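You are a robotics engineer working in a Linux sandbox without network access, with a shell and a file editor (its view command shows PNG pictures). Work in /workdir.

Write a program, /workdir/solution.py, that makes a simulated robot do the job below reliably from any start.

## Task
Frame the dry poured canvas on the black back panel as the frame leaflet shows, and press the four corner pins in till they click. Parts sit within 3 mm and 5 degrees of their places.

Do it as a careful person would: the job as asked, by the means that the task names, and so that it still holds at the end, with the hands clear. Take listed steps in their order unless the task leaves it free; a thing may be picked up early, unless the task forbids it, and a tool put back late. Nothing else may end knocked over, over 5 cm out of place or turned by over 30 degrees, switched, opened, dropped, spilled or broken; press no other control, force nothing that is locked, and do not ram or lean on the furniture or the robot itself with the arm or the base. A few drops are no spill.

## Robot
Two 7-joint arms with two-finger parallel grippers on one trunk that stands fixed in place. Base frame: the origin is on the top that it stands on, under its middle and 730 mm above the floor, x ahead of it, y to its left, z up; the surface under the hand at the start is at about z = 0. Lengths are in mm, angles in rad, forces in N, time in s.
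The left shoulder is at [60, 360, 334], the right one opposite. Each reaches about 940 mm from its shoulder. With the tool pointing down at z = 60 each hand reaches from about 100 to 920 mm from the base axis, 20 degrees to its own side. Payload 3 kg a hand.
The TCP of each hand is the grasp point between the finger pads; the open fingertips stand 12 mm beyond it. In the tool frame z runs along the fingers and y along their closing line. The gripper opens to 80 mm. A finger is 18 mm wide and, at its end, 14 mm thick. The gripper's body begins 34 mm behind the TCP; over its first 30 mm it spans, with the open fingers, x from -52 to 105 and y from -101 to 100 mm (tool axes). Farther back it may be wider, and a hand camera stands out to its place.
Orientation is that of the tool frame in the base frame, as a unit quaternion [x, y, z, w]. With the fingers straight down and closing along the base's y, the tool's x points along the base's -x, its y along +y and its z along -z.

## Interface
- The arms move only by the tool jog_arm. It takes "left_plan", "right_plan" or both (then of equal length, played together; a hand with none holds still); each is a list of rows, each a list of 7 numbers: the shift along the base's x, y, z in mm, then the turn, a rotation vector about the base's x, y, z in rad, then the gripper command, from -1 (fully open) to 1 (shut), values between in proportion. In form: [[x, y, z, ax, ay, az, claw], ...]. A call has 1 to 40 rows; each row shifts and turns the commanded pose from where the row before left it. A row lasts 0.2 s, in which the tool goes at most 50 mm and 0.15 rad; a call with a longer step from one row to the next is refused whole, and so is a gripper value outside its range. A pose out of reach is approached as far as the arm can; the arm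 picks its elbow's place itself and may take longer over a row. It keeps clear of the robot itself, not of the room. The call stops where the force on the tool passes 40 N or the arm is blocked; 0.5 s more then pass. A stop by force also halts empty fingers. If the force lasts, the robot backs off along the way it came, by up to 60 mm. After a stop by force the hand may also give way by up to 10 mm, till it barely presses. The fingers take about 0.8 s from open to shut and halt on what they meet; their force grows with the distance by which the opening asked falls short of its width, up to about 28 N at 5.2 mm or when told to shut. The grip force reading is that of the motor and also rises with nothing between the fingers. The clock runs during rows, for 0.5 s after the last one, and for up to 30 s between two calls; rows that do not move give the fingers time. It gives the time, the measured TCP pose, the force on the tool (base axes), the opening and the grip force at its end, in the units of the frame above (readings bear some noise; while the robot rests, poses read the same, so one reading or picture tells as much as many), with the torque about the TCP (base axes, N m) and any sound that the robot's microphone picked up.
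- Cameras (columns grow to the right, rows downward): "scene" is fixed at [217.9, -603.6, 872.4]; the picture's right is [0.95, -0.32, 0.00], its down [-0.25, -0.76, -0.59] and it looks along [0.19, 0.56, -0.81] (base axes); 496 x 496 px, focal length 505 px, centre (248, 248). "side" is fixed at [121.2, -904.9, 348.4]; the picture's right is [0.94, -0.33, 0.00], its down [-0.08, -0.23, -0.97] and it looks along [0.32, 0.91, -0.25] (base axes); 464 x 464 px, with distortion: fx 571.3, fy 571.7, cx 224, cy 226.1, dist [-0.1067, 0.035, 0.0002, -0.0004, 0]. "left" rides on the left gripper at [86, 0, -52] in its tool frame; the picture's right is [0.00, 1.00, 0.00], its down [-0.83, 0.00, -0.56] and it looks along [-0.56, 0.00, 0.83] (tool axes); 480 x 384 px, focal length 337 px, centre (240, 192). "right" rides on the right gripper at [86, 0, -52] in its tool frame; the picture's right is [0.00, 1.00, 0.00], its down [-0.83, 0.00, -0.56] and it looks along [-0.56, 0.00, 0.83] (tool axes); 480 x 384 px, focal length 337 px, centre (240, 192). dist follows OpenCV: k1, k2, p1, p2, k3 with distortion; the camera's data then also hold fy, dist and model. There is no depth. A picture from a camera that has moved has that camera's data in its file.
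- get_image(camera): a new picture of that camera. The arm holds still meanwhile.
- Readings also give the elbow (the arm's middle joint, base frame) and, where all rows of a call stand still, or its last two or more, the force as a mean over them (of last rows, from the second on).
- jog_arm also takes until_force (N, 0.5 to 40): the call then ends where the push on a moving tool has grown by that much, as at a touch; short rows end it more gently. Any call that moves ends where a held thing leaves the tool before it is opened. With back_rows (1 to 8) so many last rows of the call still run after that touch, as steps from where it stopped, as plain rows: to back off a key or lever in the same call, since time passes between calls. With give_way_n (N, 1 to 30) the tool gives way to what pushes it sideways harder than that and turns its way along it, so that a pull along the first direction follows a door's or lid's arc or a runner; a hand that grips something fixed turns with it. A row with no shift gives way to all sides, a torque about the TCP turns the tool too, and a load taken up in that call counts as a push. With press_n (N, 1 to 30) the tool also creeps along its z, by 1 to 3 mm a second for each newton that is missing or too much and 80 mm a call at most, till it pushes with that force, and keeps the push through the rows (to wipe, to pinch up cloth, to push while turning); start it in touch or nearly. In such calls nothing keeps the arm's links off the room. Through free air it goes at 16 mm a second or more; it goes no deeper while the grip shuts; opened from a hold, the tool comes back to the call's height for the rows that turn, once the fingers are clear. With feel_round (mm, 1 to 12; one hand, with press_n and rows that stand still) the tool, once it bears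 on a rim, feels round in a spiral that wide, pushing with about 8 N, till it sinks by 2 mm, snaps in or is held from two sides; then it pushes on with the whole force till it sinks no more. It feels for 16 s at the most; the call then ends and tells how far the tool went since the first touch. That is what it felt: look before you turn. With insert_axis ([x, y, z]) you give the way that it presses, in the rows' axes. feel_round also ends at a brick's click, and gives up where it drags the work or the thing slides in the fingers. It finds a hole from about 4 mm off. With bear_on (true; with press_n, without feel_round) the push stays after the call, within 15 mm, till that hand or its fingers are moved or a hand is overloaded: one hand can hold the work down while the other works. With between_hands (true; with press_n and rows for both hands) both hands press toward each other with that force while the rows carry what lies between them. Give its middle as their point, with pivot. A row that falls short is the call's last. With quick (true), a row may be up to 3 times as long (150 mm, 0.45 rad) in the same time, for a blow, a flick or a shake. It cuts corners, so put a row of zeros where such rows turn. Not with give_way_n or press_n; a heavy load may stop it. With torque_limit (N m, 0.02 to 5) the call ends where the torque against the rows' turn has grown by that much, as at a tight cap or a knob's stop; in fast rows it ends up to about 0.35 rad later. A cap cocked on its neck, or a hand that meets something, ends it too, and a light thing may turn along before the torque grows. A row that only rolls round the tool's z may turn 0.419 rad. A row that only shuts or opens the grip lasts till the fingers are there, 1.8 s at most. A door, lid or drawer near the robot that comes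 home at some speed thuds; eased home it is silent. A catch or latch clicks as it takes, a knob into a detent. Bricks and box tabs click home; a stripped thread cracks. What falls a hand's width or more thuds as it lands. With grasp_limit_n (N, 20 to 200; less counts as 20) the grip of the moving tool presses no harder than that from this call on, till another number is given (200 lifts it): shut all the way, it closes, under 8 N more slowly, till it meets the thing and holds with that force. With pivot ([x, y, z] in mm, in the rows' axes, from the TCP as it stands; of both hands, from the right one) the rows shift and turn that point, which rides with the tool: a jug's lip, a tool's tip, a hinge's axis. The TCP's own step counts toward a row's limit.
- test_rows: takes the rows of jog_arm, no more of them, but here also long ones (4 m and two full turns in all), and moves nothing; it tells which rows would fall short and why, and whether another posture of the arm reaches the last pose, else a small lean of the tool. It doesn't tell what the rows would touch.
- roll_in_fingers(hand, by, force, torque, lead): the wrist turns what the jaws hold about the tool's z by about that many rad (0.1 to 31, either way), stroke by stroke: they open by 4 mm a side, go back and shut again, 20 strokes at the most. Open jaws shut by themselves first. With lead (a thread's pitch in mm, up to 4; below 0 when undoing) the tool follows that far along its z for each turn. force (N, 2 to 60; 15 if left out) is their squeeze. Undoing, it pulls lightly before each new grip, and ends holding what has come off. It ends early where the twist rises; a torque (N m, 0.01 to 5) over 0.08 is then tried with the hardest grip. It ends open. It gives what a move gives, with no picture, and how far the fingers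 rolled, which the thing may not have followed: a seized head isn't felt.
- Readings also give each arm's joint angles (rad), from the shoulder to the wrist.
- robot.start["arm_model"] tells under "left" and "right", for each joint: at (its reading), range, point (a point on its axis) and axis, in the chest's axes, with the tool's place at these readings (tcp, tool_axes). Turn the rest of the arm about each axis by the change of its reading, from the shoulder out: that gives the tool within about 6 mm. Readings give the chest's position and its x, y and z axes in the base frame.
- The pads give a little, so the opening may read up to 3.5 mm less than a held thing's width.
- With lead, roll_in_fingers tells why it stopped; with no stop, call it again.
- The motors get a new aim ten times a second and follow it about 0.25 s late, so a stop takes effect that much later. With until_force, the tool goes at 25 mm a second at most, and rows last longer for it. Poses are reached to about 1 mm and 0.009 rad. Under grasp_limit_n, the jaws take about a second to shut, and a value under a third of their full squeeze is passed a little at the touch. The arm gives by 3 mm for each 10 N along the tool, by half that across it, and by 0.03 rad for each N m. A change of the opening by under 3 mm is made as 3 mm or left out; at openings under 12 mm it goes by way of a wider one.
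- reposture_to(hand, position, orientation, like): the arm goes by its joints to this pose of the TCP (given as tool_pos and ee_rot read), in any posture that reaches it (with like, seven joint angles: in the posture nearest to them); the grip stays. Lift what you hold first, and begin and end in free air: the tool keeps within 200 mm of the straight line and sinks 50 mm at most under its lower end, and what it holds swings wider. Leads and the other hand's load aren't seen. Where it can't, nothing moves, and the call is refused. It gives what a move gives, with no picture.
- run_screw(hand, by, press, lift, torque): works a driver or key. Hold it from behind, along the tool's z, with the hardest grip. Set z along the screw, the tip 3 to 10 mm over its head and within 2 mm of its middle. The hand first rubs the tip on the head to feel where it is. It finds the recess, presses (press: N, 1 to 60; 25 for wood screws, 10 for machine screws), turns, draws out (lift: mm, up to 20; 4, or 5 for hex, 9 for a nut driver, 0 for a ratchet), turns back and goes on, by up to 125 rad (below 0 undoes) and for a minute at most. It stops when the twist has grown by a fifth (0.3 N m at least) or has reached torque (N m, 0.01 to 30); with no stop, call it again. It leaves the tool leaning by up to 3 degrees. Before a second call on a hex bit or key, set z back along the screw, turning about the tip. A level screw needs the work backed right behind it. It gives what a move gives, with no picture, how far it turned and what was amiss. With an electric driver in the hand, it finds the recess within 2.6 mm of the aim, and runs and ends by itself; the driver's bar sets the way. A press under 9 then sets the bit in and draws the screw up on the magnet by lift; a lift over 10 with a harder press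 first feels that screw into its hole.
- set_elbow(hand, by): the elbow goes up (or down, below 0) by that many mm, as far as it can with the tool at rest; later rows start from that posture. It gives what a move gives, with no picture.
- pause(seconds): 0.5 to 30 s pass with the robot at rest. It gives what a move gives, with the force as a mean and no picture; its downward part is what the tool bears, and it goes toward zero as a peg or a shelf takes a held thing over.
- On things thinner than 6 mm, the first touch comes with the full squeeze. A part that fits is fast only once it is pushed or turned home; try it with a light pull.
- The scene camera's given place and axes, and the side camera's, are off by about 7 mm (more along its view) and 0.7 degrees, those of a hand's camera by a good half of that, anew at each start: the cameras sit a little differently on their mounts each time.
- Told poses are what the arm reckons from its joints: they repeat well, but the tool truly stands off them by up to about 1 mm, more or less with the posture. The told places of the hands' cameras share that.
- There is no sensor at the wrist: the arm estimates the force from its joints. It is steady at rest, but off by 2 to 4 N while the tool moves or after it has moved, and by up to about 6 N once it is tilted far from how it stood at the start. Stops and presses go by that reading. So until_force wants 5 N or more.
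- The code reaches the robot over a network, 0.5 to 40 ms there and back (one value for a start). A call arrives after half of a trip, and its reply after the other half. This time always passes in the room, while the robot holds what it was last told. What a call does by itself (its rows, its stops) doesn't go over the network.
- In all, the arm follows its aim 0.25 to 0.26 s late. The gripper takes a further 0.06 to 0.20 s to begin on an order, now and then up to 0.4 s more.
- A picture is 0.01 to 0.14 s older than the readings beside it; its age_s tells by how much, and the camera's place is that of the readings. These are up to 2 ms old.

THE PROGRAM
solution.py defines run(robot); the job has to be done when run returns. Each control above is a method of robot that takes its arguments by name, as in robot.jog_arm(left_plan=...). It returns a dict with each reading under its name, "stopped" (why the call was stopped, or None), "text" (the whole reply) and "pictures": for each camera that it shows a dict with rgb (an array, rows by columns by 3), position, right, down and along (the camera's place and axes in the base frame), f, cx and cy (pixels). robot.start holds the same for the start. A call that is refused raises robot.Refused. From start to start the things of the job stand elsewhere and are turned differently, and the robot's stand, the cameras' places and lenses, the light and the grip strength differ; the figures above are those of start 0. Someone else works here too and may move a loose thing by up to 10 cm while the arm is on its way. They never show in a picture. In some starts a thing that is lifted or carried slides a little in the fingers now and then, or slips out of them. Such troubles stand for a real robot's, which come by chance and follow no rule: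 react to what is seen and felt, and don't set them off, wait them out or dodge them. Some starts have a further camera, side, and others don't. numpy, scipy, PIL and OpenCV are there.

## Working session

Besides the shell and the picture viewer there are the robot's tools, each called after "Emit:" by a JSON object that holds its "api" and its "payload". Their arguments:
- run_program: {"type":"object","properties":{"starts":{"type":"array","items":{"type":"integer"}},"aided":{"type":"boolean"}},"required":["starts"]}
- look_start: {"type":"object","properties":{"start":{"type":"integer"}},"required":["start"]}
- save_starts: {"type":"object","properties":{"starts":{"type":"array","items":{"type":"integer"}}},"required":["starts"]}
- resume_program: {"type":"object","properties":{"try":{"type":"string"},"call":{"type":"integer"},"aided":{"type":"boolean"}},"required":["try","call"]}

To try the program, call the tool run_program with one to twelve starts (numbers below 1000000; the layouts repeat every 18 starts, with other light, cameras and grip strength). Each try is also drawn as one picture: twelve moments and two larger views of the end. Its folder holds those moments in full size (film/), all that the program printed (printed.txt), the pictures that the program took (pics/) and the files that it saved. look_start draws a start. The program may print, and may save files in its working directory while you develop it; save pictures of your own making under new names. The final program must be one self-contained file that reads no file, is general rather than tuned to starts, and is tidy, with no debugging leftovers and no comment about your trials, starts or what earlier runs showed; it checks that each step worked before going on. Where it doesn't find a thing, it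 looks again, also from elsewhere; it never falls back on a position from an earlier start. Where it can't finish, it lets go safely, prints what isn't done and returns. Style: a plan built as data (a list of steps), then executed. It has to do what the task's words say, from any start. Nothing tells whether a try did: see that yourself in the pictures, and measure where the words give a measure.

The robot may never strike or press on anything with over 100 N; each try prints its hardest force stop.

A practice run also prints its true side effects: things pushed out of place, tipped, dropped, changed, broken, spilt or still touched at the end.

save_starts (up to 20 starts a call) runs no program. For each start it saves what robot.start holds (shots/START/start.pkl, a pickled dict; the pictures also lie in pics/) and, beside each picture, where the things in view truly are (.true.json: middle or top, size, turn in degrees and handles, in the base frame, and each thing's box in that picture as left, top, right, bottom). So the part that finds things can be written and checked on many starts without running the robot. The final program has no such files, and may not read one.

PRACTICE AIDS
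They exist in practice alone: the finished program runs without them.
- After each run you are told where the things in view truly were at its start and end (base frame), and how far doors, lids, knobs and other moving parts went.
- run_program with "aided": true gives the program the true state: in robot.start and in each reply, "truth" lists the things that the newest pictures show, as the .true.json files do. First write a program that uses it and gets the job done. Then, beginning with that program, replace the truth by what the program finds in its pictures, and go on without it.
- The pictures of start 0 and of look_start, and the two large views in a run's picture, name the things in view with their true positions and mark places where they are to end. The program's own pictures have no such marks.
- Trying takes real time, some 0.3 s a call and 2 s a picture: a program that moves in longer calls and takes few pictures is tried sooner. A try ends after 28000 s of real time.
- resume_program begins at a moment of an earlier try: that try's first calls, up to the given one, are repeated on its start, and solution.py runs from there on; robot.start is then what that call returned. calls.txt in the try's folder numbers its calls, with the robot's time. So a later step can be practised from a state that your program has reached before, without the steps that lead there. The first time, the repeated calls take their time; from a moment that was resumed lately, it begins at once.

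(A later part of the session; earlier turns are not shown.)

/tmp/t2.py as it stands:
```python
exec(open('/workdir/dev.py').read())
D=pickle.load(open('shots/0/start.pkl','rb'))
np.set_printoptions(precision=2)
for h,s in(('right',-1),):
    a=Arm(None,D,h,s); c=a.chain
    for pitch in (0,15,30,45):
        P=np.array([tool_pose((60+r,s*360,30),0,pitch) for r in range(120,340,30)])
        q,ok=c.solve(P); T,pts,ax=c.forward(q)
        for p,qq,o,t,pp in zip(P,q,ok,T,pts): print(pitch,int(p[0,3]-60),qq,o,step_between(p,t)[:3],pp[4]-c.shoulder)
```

```bash
cd /workdir && ls && wc -l src/* && cat mk.sh lg.sh ev.sh && cat exp/t2.py && cat exp/rec.py
```

```text
dev.py
ev.sh
exp
explore_head.py
lg.sh
mk.sh
montage.py
old
pics
runs
shots
show.py
solution.py
src
start0
v
worlds
  116 src/a_geometry.py
  348 src/b_vision.py
  135 src/c_model.py
  181 src/d_find.py
  195 src/e_arm.py
  130 src/f_room.py
  128 src/g_shop.py
  199 src/h_grips.py
  441 src/i_skills.py
  172 src/k_job.py
 2045 total
#!/bin/bash
# mk.sh [exp file] [run dir, call]  -> solution.py ; with run dir and call, embeds the state kept there
cat src/[a-y]_*.py exp/rec.py > solution.py
if [ -n "$2" ]; then python3 - "$2" "$3" >> solution.py <<'P'
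import pickle,sys,glob,base64,zlib,os
d=sys.argv[1]; d=d if os.path.isdir(d) else sorted(glob.glob(f'runs/{d}_*'))[-1]
s=pickle.load(open(d+'/states.pkl','rb'))[int(sys.argv[2])]
print('import base64,zlib\nRESUME=pickle.loads(zlib.decompress(base64.b64decode(%r)))'%base64.b64encode(zlib.compress(pickle.dumps(s))))
P
fi
[ -n "$LAST" ] && echo "LAST=$LAST" >> solution.py
cat "${1:-exp/t2.py}" >> solution.py
#!/bin/bash
# lg.sh run from to  : compact log
d=$1; [ "$d" = - ] && d=$(ls -d runs/*/ | tail -1); [ -d "$d" ] || d=$(ls -d runs/*start$1*/ | tail -1)
awk -v a=${2:-0} -v b=${3:-99999} '{n=substr($1,2)+0; if(n>=a&&n<=b)print}' $d/log.txt | grep -v '] picture' | sed -E 's/ q\([^)]*\) e\([^)]*\)//g; s/  +/ /g; s/; the commanded pose is now the measured one//' | cut -c1-${W:-230}
#!/bin/bash
# ev.sh run from to : events only
W=${W:-160} ./lg.sh "$@" | grep -E "${G:-#|stopped|sound|REFUSED|fall}" | grep -v STATE | sed -E 's/the force on the tool changed.*//; s/ \((left|right) hand\)://; s/ true-est / te/'
import functools
def truth_of(part_shape,place):
    N={'spacer':'canvas spacer','lower rail':'lower frame rail','upper rail':'upper frame rail','pin':'corner pin','canvas':'dry poured canvas'}
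    tr=[t for t in (REC.views[-1]['truth'] or []) if t['name']==N.get(part_shape.name)]
    if not tr: return ''
    t=min(tr,key=lambda t:math.dist(t['centre'],place)); return 'true-est %s tilt %s'%(np.array(t['centre'])-place,t.get('tilt'))
def deg(T): return untwist(T)*[1,1,1,57.3,57.3,57.3]
def wrap(name,after=None,before=None):
    f=globals()[name]
    def g(*a,**k):
        if before: before(*a,**k)
        r=f(*a,**k)
        if after: after(r,sys._getframe(1).f_code.co_name,*a,**k)
        return r
    globals()[name]=g
def _fit(r,who,shape,T,*a,**k):
    if who in('last_look','look_at_load','lay_canvas','watch'): note(who,shape.name,'%.2f'%r[0],deg(inverse(T)@r[1]),truth_of(shape,r[1][:3,3]))
wrap('fit',_fit)
def _bf(r,who,g,*a,**k):
    if who=='watch': note(who,r[2].name,'%.2f'%r[0],deg(inverse(g[len(g)//2][1])@r[1]),truth_of(r[2],r[1][:3,3]),'est tilt %.1f'%angle_between(r[1][:3,2],UP))
def _low(r,who,arm,target,drop): note('LOWERED',r,'drop %.1f'%drop,deg(inverse(target)@arm.T@arm.hold))
wrap('lower_bar',_low); wrap('lower_pin',_low)
wrap('best_fit',_bf)
def _settled(r,who,g,*a):
    if who=='inspect': note('inspect',g[0][0].name,'%.2f'%r[0],deg(inverse(g[0][1])@r[1].T),truth_of(g[0][0],r[1].place),'at',apply(inverse(SHOP.bench),r[1].place),'misfit %.1f'%misfit(SHOP,r[1]))
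wrap('settled',_settled)
def _sighted(r,who,*a):
    for s,p in r: note('sighted',p.shape.name,'%.2f'%s,apply(inverse(SHOP.bench),p.place),'up %.2f'%p.T[2,2],'level',a[-1])
wrap('sighted',_sighted)
def desc(p):
    G=p.square; skew=math.degrees(np.linalg.norm(step_between(G,p.grip)[3:]))
    if p.part.shape is PIN: d='l%d%s'%(round(math.degrees(math.asin(-G[2,2]))),'' if G[2,0]<1e-6 else 'f')+('E' if abs(G[2,1])>.5 else 's' if apply(G,(0,0,8))[2]<12 else '')
    else: d='o%d/p%d'%(apply(G,(0,0,12))[0],round(math.degrees(math.asin(G[0,2]))))
    return '%s %s %s%.1f(%s k%d d%.1f)'%(p.part.shape.name,apply(inverse(SHOP.bench),p.part.place),p.arm.name[0].upper(),p.cost,d,round(skew),p.detour)
wrap('take',before=lambda shop,pick:note('PICK',desc(pick)))
wrap('best_landing',lambda r,who,*a:r or note('NO LANDING'))
wrap('ways_out',lambda r,who,shop,part,rel:note('DRAG',part.shape.name,apply(inverse(shop.bench),part.place),[w[:2].round() for w in r[:3]]))
wrap('hand_over',lambda r,*a:note('HANDOVER',r))
wrap('let_go',lambda r,who,*a:who=='lay_down' and note('LAID',apply(inverse(SHOP.bench),r.place)))
STATES={}
def keep(shop,*a):
    STATES[REC.n]=dict(bench=shop.bench,scenery=shop.scenery,parts=[(p.shape.name,p.T,p.seated) for p in shop.parts],lost=[(p.shape.name,p.T) for p in shop.lost],lens=[(a.lens.error,a.lens.board_tints) for a in shop.arms],gaps=[a.gap for a in shop.arms],model=shop.readings['arm_model'],step=STEP)
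    pickle.dump(STATES,open('states.pkl','wb')); note('STATE',*[x.name for x in a],'cpu %.0f real %.0f'%(time.process_time(),time.time()-REC.t0))
wrap('advance',before=keep); wrap('free_pins',before=keep)
_print=print
def print(*a,**k):
    if 'file' in k: return _print(*a,**k)
    note('SAYS',*a); REC.troubles+=1
    if REC.troubles>globals().get('TROUBLES',7): raise Exception('dev: too many troubles')
    if not a[0].startswith('Trying'): _print(*a)
_Shop=Shop
RESUME=globals().get('RESUME')
def Shop(robot):
    global SHOP
    if RESUME:
        s=RESUME; robot.start=dict(robot.start,arm_model=s['model']); robot.start.setdefault('chest position',[0,0,333.9])
    SHOP=shop=_Shop(robot)
    if RESUME:
        S={x.name:x for x in SEATS}; shop.bench=s['bench']; shop.scenery=s['scenery']; shop.ground=Relief(shop.scenery+placed(shop.bench,LAUNDRY+WALLS))
        for k,T,seated in s['parts']: shop.parts.append(Part(S[k],T)); shop.parts[-1].seated=seated
        shop.lost=[Part(S[k],T) for k,T in s['lost']]
        for a,l,g in zip(shop.arms,s['lens'],s['gaps']): a.lens.error,a.lens.board_tints=l; a.gap=g
    return shop
def _step(k,st):
    def act(shop,*a):
        global STEP; STEP=k
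        if RESUME and k<RESUME['step'] or k>globals().get('LAST',99): return
        st.action(shop,*a)
    return st._replace(action=act)
PLAN=[_step(k,st._replace(action=globals()[st.action.__name__] if st.action.__name__=='free_pins' else st.action)) for k,st in enumerate(PLAN)]
real_run=run
def run(robot):
    R=Rec(robot)
    try: real_run(R)
    except Exception as e: _print(e if str(e).startswith('dev:') else traceback.format_exc()[-900:])
    note('END cpu %.0f real %.0f'%(time.process_time(),time.time()-REC.t0)); R.save()


import pickle, time, traceback, sys
class Rec:
    """dev only: logs every call, keeps every picture"""
    def __init__(s, robot):
        s.r=robot; s.start=robot.start; s.Refused=robot.Refused; s.st=dict(robot.start); s.views=[]; s.n=0; s.troubles=0; s.hp=None; s.log=open('log.txt','w'); s.t0=time.time()
        global REC; REC=s
    def p(s,*a): print(f'[{s.n}]',*a,file=s.log,flush=True)
    def who(s):
        f=sys._getframe(2); names=[]
        while f and f.f_code.co_name not in('run','real_run'):
            if f.f_code.co_name not in('drive','move','<listcomp>','<lambda>','<genexpr>','<dictcomp>','g','act','persist','assemble','advance','go','travel','look'): names.append(f.f_code.co_name)
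            f=f.f_back
        return '/'.join(names[::-1])
    def __getattr__(s,name):
        def call(**k):
            s.n+=1; who=s.who()
            if time.time()-s.t0>globals().get('BUDGET',2700): raise Exception('dev: out of time')
            try: r=getattr(s.r,name)(**k)
            except s.Refused as e: s.n-=1; s.p(name,who,'REFUSED',e,np.round(k.get('position',0)),np.round(k.get('like',0),2)); raise
            if name=='get_image':
                h=k['camera']; pic=dict(r['pictures'][h]); pic['rgb']=np.asarray(pic['rgb'],np.uint8)
                s.views.append(dict(tag=who,n=s.n,hand=h,pic=pic,state={a:b for a,b in s.st.items() if a not in('text','pictures','truth','arm_model')},truth=r.get('truth')))
                s.p('picture',len(s.views)-1,who,h)
            elif name=='test_rows': s.p('test',who,r['text'][:300].replace('\n',' '))
            else:
                s.st.update(r); hs=[h for h in('left','right') if h+'_plan' in k or k.get('hand')==h]
                snd=['# HEARD '+str(r['heard'])] if 'heard' in r else []
                hp=r.get('hardest press of base, trunk or arm so far')
                if hp!=s.hp: snd.append('# HARDEST %s'%hp); s.hp=hp
                f=lambda v,d=1:' '.join(f'{x:.{d}f}' for x in v)
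                s.p(name[:3],who,{a:b for a,b in k.items() if a in('until_force','press_n','feel_round')} or '','t=%.0f'%r['t'],*[f"{h[0].upper()}{len(k.get(h+'_plan',[]))} p({f(r[h+'_tool_pos'])}) F({f(r[h+'_contact_force'])}) w{r[h+'_gripper_width']} q({f(r[h+'_joint angles'],1)}) e({f(r[h+'_elbow'],0)})" for h in hs],*snd,r['stopped'] or '')
            return r
        return call
    def save(s,**k): pickle.dump(dict(views=s.views,start=s.start,**k),open('out.pkl','wb'))
def note(*a): REC.p('#',*a)
np.set_printoptions(precision=1,suppress=True,linewidth=200)
```

```bash
cd /workdir && cat src/a_geometry.py src/c_model.py src/e_arm.py
```

```text
import collections
import contextlib
import itertools
import math

import cv2
import numpy as np
from scipy.linalg import block_diag
from scipy.spatial.transform import Rotation

# ---------------------------------------------------------------------------------------------
# Geometry. Poses are 4 x 4 matrices, lengths are in mm and named angles in degrees.
# ---------------------------------------------------------------------------------------------

UP = np.array([0.0, 0.0, 1.0])


def unit(v):
    return v / np.maximum(np.linalg.norm(v, axis=-1, keepdims=True), 1e-9)


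def ramp(x, low, high):
    """0 at low and 1 at high."""
    return np.clip((x - low) / (high - low), 0, 1)


def wrapped(degrees):
    return (degrees + 180) % 360 - 180


def pose(rotation=np.eye(3), place=(0, 0, 0)):
    T = np.eye(4)
    T[:3, :3], T[:3, 3] = rotation, place
    return T


def shift(x=0.0, y=0.0, z=0.0):
    return pose(place=(x, y, z))


def turn(axis, degrees):
    c, s = math.cos(math.radians(degrees)), math.sin(math.radians(degrees))
    i, j = {"x": (1, 2), "y": (2, 0), "z": (0, 1)}[axis]
    T = np.eye(4)
    T[i, i], T[i, j], T[j, i], T[j, j] = c, -s, s, c
    return T


def twist(v):
    """The pose of a shift v[:3] and a rotation vector v[3:]."""
    return pose(cv2.Rodrigues(np.array(v[3:], float))[0], v[:3])


def untwist(T):
    return np.r_[T[:3, 3], Rotation.from_matrix(T[:3, :3]).as_rotvec()]


def inverse(T):
    return pose(T[:3, :3].T, -T[:3, :3].T @ T[:3, 3])


def apply(T, points):
    return np.asarray(points, float) @ T[:3, :3].T + T[:3, 3]


def step_between(A, B):
    """The shift and the rotation vector, in base axes, that lead from pose A to pose B."""
    return np.r_[B[:3, 3] - A[:3, 3], Rotation.from_matrix(B[:3, :3] @ A[:3, :3].T).as_rotvec()]


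def stepped(A, step):
    return pose(twist(step)[:3, :3] @ A[:3, :3], A[:3, 3] + step[:3])


def heading(v):
    return math.degrees(math.atan2(v[1], v[0]))


def angle_between(a, b):
    return math.degrees(math.acos(np.clip(unit(a) @ unit(b), -1, 1)))


def box(x, y, z, T=np.eye(4)):
    """A box, given by its ranges in the frame T, as (pose of its middle, half sizes)."""
    ranges = np.array([x, y, z], float)
    return T @ shift(*ranges.mean(1)), abs(ranges[:, 1] - ranges[:, 0]) / 2


def beam(start, end, half):
    """A box of square section round the line between two points."""
    along = unit(end - start)
    across = unit(np.cross(along, UP) + 1e-6)
    return (pose(np.c_[across, np.cross(along, across), along], (start + end) / 2),
            half + math.dist(start, end) / 2 * UP)


def placed(T, boxes):
    return [(T @ B, half) for B, half in boxes]


def inside(points, boxes, margin=0.0):
    return np.any([(abs(apply(inverse(B), points)) < half + margin).all(-1) for B, half in boxes], 0)


def hidden(eye, points, boxes, margin=0.0):
    """Which points lie behind or in one of the boxes, as seen from the eye."""
    if not len(boxes) or not len(points):
        return np.zeros(len(points), bool)
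    B = np.array([b for b, _ in boxes])
    half = np.array([h for _, h in boxes])[:, None] + margin
    start = (eye - B[:, None, :3, 3]) @ B[:, :3, :3]
    ray = (points - eye) @ B[:, :3, :3]
    ray[abs(ray) < 1e-9] = 1e-9
    a, b = (-half - start) / ray, (half - start) / ray
    enter, leave = np.minimum(a, b).max(2), np.maximum(a, b).min(2)
    return ((enter < leave) & (enter < 1) & (leave > 0)).any(0)


# ---------------------------------------------------------------------------------------------
# The kit, the bench and the gripper. A part's frame lies in its middle. The bench's frame lies
# on the table under the middle of the back panel, with the pin holder towards -y.
# ---------------------------------------------------------------------------------------------

BOARD_TOP, PANEL_TOP, CANVAS_TOP, FRAME_TOP = 12.0, 21.0, 54.0, 55.0
BOTH = (-1, 1)


def make_spacer():
    spacer = Shape("spacer", [box((-74, 74), (-10, 10), (-12.5, 3.5)),
                              box((-49, 49), (-10, 10), (3.5, 12.5))], white)
    half = [(74, -12.5), (74, 3.5), (49, 3.5), (49, 9.5), (46, 12.5)]
    return spacer.add_prism(half + [(-x, z) for x, z in half[::-1]], 9.7)


def make_rail(name, side):
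    """A rail whose tongues are its lower half (side -1) or its upper half (side 1)."""
    rail = Shape(name, [box((-100, 100), (-10, 10), (0, 17 * side)),
                        box((-79.5, 79.5), (-10, 10), (0, -17 * side))], brown)
    half = [(79.5, -17 * side), (79.5, 0), (100, 0), (100, 17 * side)][::side]
    rail.rings = [(np.array([90.0 * s, 0, max(0, 17 * side)]), 3.6, 1) for s in BOTH]
    return rail.add_prism(half + [(-x, z) for x, z in half[::-1]], 10)


TIP, HEAD = -24.5 * UP, 20 * UP


def make_pin():
    pin = Shape("pin", [box((-7.5, 7.5), (-7.5, 7.5), (15.5, 24.5)), box((-3, 3), (-3, 3), (-24.5, 15.5))],
                brass, long_axis=2, rounding=2.3)
    pin.lathes = [(np.zeros(3), [(0, -24.5), (1.5, -24.5), (3, -21.5), (3, 15.5), (7.4, 15.5), (7.4, 23.3),
                                 (6.2, 24.5), (0, 24.5)])]
    pin.core = np.array([(0, 0, z) for z in range(-20, 15, 3)]
                        + [(x, y, 20) for x, y in lattice((3.5, 3.5), 3.5)], float)
    pin.skin = np.concatenate([r * circle(12)[0] + z * UP for r, z in
                               [(7.5, 24), (7.5, 15.5), (1.5, -24.5), *((3, z) for z in range(-21, 15, 4))]])
    return pin


def make_canvas():
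    """The canvas, whose rounded edges make it look a little smaller than it is."""
    canvas = Shape("canvas", [box((-75, 75), (-75, 75), (-8.5, 8.5))], painted, rounding=3.2)
    return canvas.add_blocks([box((-74.7, 74.7), (-74.7, 74.7), (-8, 5.7))])


PEGS = [(a * x, b * y) for x, y in ((40, 30), (90, 40), (40, 90)) for a in BOTH for b in BOTH]
CORNERS = [(90 * a, 90 * b) for a in BOTH for b in BOTH]


def make_slab():
    slab = [box((-100, 100), (-100, 100), (BOARD_TOP, PANEL_TOP))]
    return Shape("back panel", slab).add_blocks(slab)


def make_panel():
    panel = make_slab()
    peg = [(0, 0), (3.8, 0), (3.8, 6), (2.7, 9), (0, 9)]
    panel.lathes = [(np.array([x, y, PANEL_TOP]), peg) for x, y in PEGS]
    panel.rings = [(np.array([x, y, PANEL_TOP]), 3.5, 1) for x, y in CORNERS]
    return panel


LEAN = turn("y", -60)


def make_leaflet():
    """The leaning sheet with its three darkest drawings, in a frame at the middle of its foot."""
    leaflet = Shape("leaflet", [box((6, 308), (-210, 210), (-6, -0.5), LEAN),
                                box((152, 200), (-210, 210), (0, 265))], black, long_axis=1)
    drawings = [[(28, -196.5), (117.5, -196.5), (117.5, -106.5), (28, -106.5)],
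                [(189.5, 195), (225, 161.5), (204, 105), (168, 138)],
                [(76.5, -7), (110, -41), (91, -96), (81, -96), (46, -62.5), (67, -7)]]
    drawings = [apply(LEAN, np.c_[corners, np.zeros(len(corners))]) for corners in drawings]
    for corners in drawings:
        for start, end in zip(corners, np.roll(corners, -1, 0)):
            leaflet.add_edge(start, end - start, LEAN[:3, 2], LEAN[:3, 2], 5)
    leaflet.core = np.concatenate([c + share * (c.mean(0) - c) for c in drawings for share in (0.15, 0.6)])
    return leaflet


SPACER, PIN, CANVAS, LEAFLET = make_spacer(), make_pin(), make_canvas(), make_leaflet()
SLAB, PANEL = make_slab(), make_panel()
RAILS = LOWER_RAIL, UPPER_RAIL = make_rail("lower rail", -1), make_rail("upper rail", 1)

HOLDER = box((-87.5, 87.5), (-168, -147.6), (BOARD_TOP, 55))
BOARD = Shape("board", [box((-145, 145), (-380, 380), (0, BOARD_TOP)), HOLDER])
BOARD.add_blocks(BOARD.boxes, 8)
STOPS = [box((-40, 40), (100.2, 110.4), (BOARD_TOP, 19), turn("z", a)) for a in (0, 90, 180, 270)]
RESTS = [box((-14, 134), (y - 5, y + 5), (BOARD_TOP, 42)) for y in (-245, -314)]
FIXTURES = BOARD.boxes + PANEL.boxes + STOPS + RESTS
PEG_BOXES = [box((x - 4, x + 4), (y - 4, y + 4), (PANEL_TOP, 30)) for x, y in PEGS]
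SOCKETS = [shift(x, -158, 39.5) for x in (-75, -25, 25, 75)] + [shift(x, y, 48) for x, y in CORNERS]
LAUNDRY = [box((-135, 105), (-620, -405), (0, 45)), box((-132, 182), (398, 642), (0, 51)),
           box((-95, 145), (430, 625), (0, 70)), box((-95, 145), (490, 625), (0, 120))]
WALLS = [box((-500, 600), (645, 900), (0, 2000)), box((392, 700), (-1000, 900), (0, 2000))]
BEYOND_BOARD = [box((0, 308), (-500, 500), (-6, 0), shift(150) @ LEAN), box((300, 450), (-500, 500), (0, 265))]

# The robot's own stand: the mast in the base frame, and an arm's column from under its shoulder.
MAST = [box((-22, 22), (-22, 22), (0, 900)), box((-110, 76), (-32, 28), (0, 110)), box((-50, 50), (-50, 50), (0, 45))]
COLUMN = [box((-63, 63), (-26, 26), (0, 400), turn("z", a)) for a in range(0, 180, 45)]
COLUMN += [box((-150, 0), (-95, 95), (0, 20)), box((-150, 0), (-68, 68), (0, 130))]

# Where the leaflet puts each kind of part, in the bench's frame.
SEATS = {
    SPACER: [shift(40 * s, 0, 33.5) @ turn("z", 90) for s in BOTH],
    CANVAS: [shift(0, 0, 45.5)],
    LOWER_RAIL: [turn("z", a) @ shift(0, -90, 38) for a in (90, 270)],
    UPPER_RAIL: [turn("z", a) @ shift(0, -90, 38) for a in (0, 180)],
    PIN: [shift(x, y, 39.5) for x, y in CORNERS],
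}

DOWN = turn("y", 180)
FINGERTIP, FULL_OPENING = 12.0, 80.0
CAMERA_PLACE, CAMERA_LEAN = np.array([86.0, 0, -52]), 34.2
HAND_BOXES = [box((-23, 23), (-104, 104), (-60, -31)), box((-34, 34), (-104, 104), (-110, -60)),
              box((-56, -31), (-20, 20), (-86, -42)),
              box((-17, 17), (-17, 17), (-15, 15), shift(89.7, 0, -65.8) @ turn("y", 52)),
              box((25, 85), (-10, 10), (-98, -68)), box((-47, 47), (-47, 47), (-275, -108)),
              box((0, 75), (0, 75), (-150, -105))]


def finger_boxes(inside, outside):
    """The room that the fingers pass through between two openings."""
    return [b for s in BOTH for b in (
        box((-9, 9), (s * inside / 2, s * (outside / 2 + 14)), (-6, FINGERTIP)),
        box((-10.5, 10.5), (s * (inside / 2 + 3), s * (outside / 2 + 20)), (-14, -6)),
        box((-10.5, 10.5), (s * (inside / 2 + 6), s * (outside / 2 + 26)), (-34, -14)))]


def finger_blinds(T, opening):
    """What the fingers hide from their hand's camera."""
    return [box((-12, 12), (s * (opening / 2 - 1), s * (opening / 2 + 28)), (-40, 14), T) for s in BOTH]


# ---------------------------------------------------------------------------------------------
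# The arms.
# ---------------------------------------------------------------------------------------------

class Trouble(Exception):
    """Something did not go as planned."""


class Stuck(Exception):
    """There is no use in trying again."""


class Chain:
    """An arm's joints: where a posture puts them, and which upright posture gives a tool pose."""

    def __init__(self, model, chest):
        self.points, self.axes = np.array(model["point"]) + chest, unit(np.array(model["axis"]))
        self.at, self.sense = np.array(model["at"]), model["axis"][0][2]
        self.low, self.high = np.array(model["range"]).T + [[0.09], [-0.09]]
        self.tool = pose(np.array(model["tool_axes"]).T, np.add(model["tcp"], chest))
        self.shoulder = self.points[0]

    def forward(self, angles):
        """The tool's poses, the joints' points and their axes for many postures."""
        R, place = np.tile(np.eye(3), (len(angles), 1, 1)), np.zeros((len(angles), 3))
        points, axes = [], []
        for point, axis, angle in zip(self.points, self.axes, (angles - self.at).T[..., None, None]):
            points.append(R @ point + place)
            axes.append(R @ axis)
            K = np.cross(np.eye(3), axis)
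            R = R @ (np.eye(3) + np.sin(angle) * K + (1 - np.cos(angle)) * (K @ K))
            place = points[-1] - R @ point
        return poses_of(R, place) @ self.tool, np.stack(points, 1), np.stack(axes, 1)

    def upright_guesses(self, poses):
        away = poses[:, :3, 3] - 200 * poses[:, :3, 2] - self.shoulder
        angles = np.tile([0, 0.3, 0, 2.2, 0, 0.7, 0], (len(poses), 1))
        angles[:, 0] = self.sense * np.arctan2(away[:, 1], away[:, 0])
        middle = (self.low[6] + self.high[6]) / 2
        roll = angles[:, 0] - self.sense * tool_yaws(poses)
        angles[:, 6] = middle + np.radians(wrapped(np.degrees(roll - middle)))
        return angles

    def solve(self, poses, like=None):
        """Postures for many tool poses, with the elbow up or like a given one, and which of them
        reach their pose."""
        angles = self.upright_guesses(poses) if like is None else np.tile(like, (len(poses), 1))
        first, keep = angles.copy(), np.array([0, 0, 25.0, 0, 0, 0, 0])
        for _ in range(24):
            tools, points, axes = self.forward(angles)
            spin = Rotation.from_matrix(poses[:, :3, :3] @ tools[:, :3, :3].transpose(0, 2, 1)).as_rotvec()
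            error = np.c_[poses[:, :3, 3] - tools[:, :3, 3], 200 * spin]
            slopes = np.concatenate([np.cross(axes, tools[:, None, :3, 3] - points), 200 * axes], 2)
            excess = angles - np.clip(angles, self.low, self.high)
            bound = 1e6 * (excess != 0)
            normal = slopes @ slopes.transpose(0, 2, 1) + (bound + keep + 30)[:, None] * np.eye(7)
            pull = slopes @ error[..., None] - (bound * excess + keep * (angles - first))[..., None]
            step = np.linalg.solve(normal, pull)[..., 0]
            angles += step / np.maximum(abs(step).max(1, keepdims=True) / 0.35, 1)
        plain = abs(angles - first)[:, [2, 4]] < np.c_[np.full(len(poses), 0.4), 0.7 + 2 * angles[:, 5].clip(0, 0.7)]
        return angles, plain.all(1) & (abs(error).max(1) < 0.7) & (abs(excess).max(1) < 0.01)


def poses_of(rotations, places):
    T = np.tile(np.eye(4), (len(rotations), 1, 1))
    T[:, :3, :3], T[:, :3, 3] = rotations, places
    return T


def tool_yaws(poses):
    """How far tool poses are turned about the vertical once their lean is taken out (rad)."""
    along = poses[:, :3, 2]
    lean = unit(np.cross(-UP, along)) * np.arccos(np.clip(-along[:, 2:], -1, 1))
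    back = -Rotation.from_rotvec(-lean).apply(np.array(poses[:, :3, 0]))
    return np.arctan2(back[:, 1], back[:, 0])


def tool_pose(place, yaw=0.0, pitch=0.0):
    """At yaw 0 the camera is on the robot's side of the fingers; pitch leans the hand off it."""
    return shift(*place) @ turn("z", yaw) @ turn("y", pitch) @ DOWN


def looking_at(target, distance, yaw, pitch):
    """The tool pose that has the target in the middle of its camera's picture."""
    T = tool_pose(target, yaw, pitch)
    return T @ shift(*-CAMERA_PLACE - distance * turn("y", -CAMERA_LEAN)[:3, 2])


class Arm:
    """One arm with its gripper and camera. Aim is the pose it was last told to hold, goal the one it
    last travelled to, and shunned are the goals at which something went wrong."""

    def __init__(self, robot, readings, name, side):
        self.robot, self.readings, self.name, self.side = robot, readings, name, side
        self.chain = Chain(readings["arm_model"][name], np.array(readings["chest position"]))
        self.rest = tool_pose((480, 400 * side, 600))
        self.lens, self.aim, self.gap = Lens(), self.T, FULL_OPENING
        self.load, self.hold = None, None
        self.goal, self.shunned = self.aim, []

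    def reading(self, key):
        return np.array(self.readings[f"{self.name}_{key}"], float)

    @property
    def T(self):
        return pose(Rotation.from_quat(self.reading("ee_rot")).as_matrix(), self.reading("tool_pos"))

    @property
    def opening(self):
        return float(self.reading("gripper_width"))

    @property
    def boxes(self):
        """The room that the arm and its hand take up."""
        _, (points,), (axes,) = self.chain.forward(self.reading("joint angles")[None])
        shoulder, elbow, wrist = points[[1, 3, 4]]
        links = [beam(shoulder, elbow, 65), beam(elbow, wrist, 70), beam(*wrist + 55 * np.outer(BOTH, axes[5]), 58)]
        return links + placed(self.T, HAND_BOXES + finger_boxes(self.opening, self.opening))

    @property
    def parked(self):
        return np.linalg.norm(step_between(self.aim, self.rest)) < 10

    def look(self):
        picture = self.robot.get_image(camera=self.name)["pictures"][self.name]
        return View(picture, self.lens, finger_blinds(self.T, self.opening))

    def move(self, *poses, speed=35, **options):
        return drive({self: poses}, speed, **options)

    def touch(self, goal, force, speed=2):
        """Moves towards the goal till something pushes back. Tells whether something did."""
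        return self.move(goal, speed=speed, until_force=force)

    def set_gap(self, gap):
        self.gap = gap
        self.move(*[self.aim] * 3)

    def reaches(self, goal):
        """Whether the robot says that it has a posture for this pose."""
        text = self.robot.test_rows(**{f"{self.name}_plan": rows_through({self: [goal]}, 150, 0.6)[self]})["text"]
        return "fall short" not in text or "another posture" in text

    def swing(self, poses, angles):
        """Goes by its joints to the last of the poses, in the posture nearest to these angles, or
        else through all of them by rows."""
        place, rotation = poses[-1][:3, 3], Rotation.from_matrix(poses[-1][:3, :3])
        try:
            reply = self.robot.reposture_to(hand=self.name, position=place.tolist(), like=angles.tolist(),
                                            orientation=rotation.as_quat().tolist())
        except self.robot.Refused:
            self.move(*poses, speed=15)
            return
        self.readings.update(reply)
        self.aim = self.T
        if reply["stopped"]:
            raise Trouble(f"the {self.name} arm stopped short ({reply['stopped']})")


MOST_ROWS = 40


def rows_through(paths, speed, spin=0.13):
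    """Rows that take each arm through its poses, in step, at so many mm and rad a row."""
    rows, last = {arm: [] for arm in paths}, [arm.aim for arm in paths]
    for poses in zip(*paths.values()):
        steps = np.array([step_between(A, B) for A, B in zip(last, poses)])
        count = int((np.linalg.norm(steps.reshape(-1, 2, 3), axis=2) / (speed, spin)).max()) + 1
        for arm, step in zip(paths, steps):
            rows[arm] += [[*(step / count).tolist(), 1 - 2 * arm.gap / FULL_OPENING]] * count
        last = poses
    return rows


def drive(paths, speed, **options):
    """Takes one arm or both through their poses. Tells whether a touch that was asked for ended
    the move; any other stop, or falling short, is trouble."""
    rows, first = rows_through(paths, speed, min(0.13, 0.01 * speed)), next(iter(paths))
    for k in range(0, len(rows[first]), MOST_ROWS):
        reply = first.robot.jog_arm(**{f"{arm.name}_plan": rows[arm][k:k + MOST_ROWS] for arm in paths}, **options)
        first.readings.update(reply)
        if reply["stopped"]:
            break
    misses = {arm: step_between(poses[-1], arm.T) for arm, poses in paths.items()}
    short = any(np.linalg.norm(miss[:3]) > 8 or np.linalg.norm(miss[3:]) > 0.08 for miss in misses.values())
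    for arm, miss in misses.items():
        free = not options and np.linalg.norm(miss[:3]) < 1.5 and arm.gap > 0
        arm.aim = arm.T if reply["stopped"] or short else stepped(paths[arm][-1], 0.2 * free * miss)
    if reply["stopped"] and "until_force" in options:
        return True
    if reply["stopped"] or short and "press_n" not in options:
        raise Trouble(f"the {first.name} arm stopped short ({reply['stopped'] or 'out of reach'})")
    return False
```

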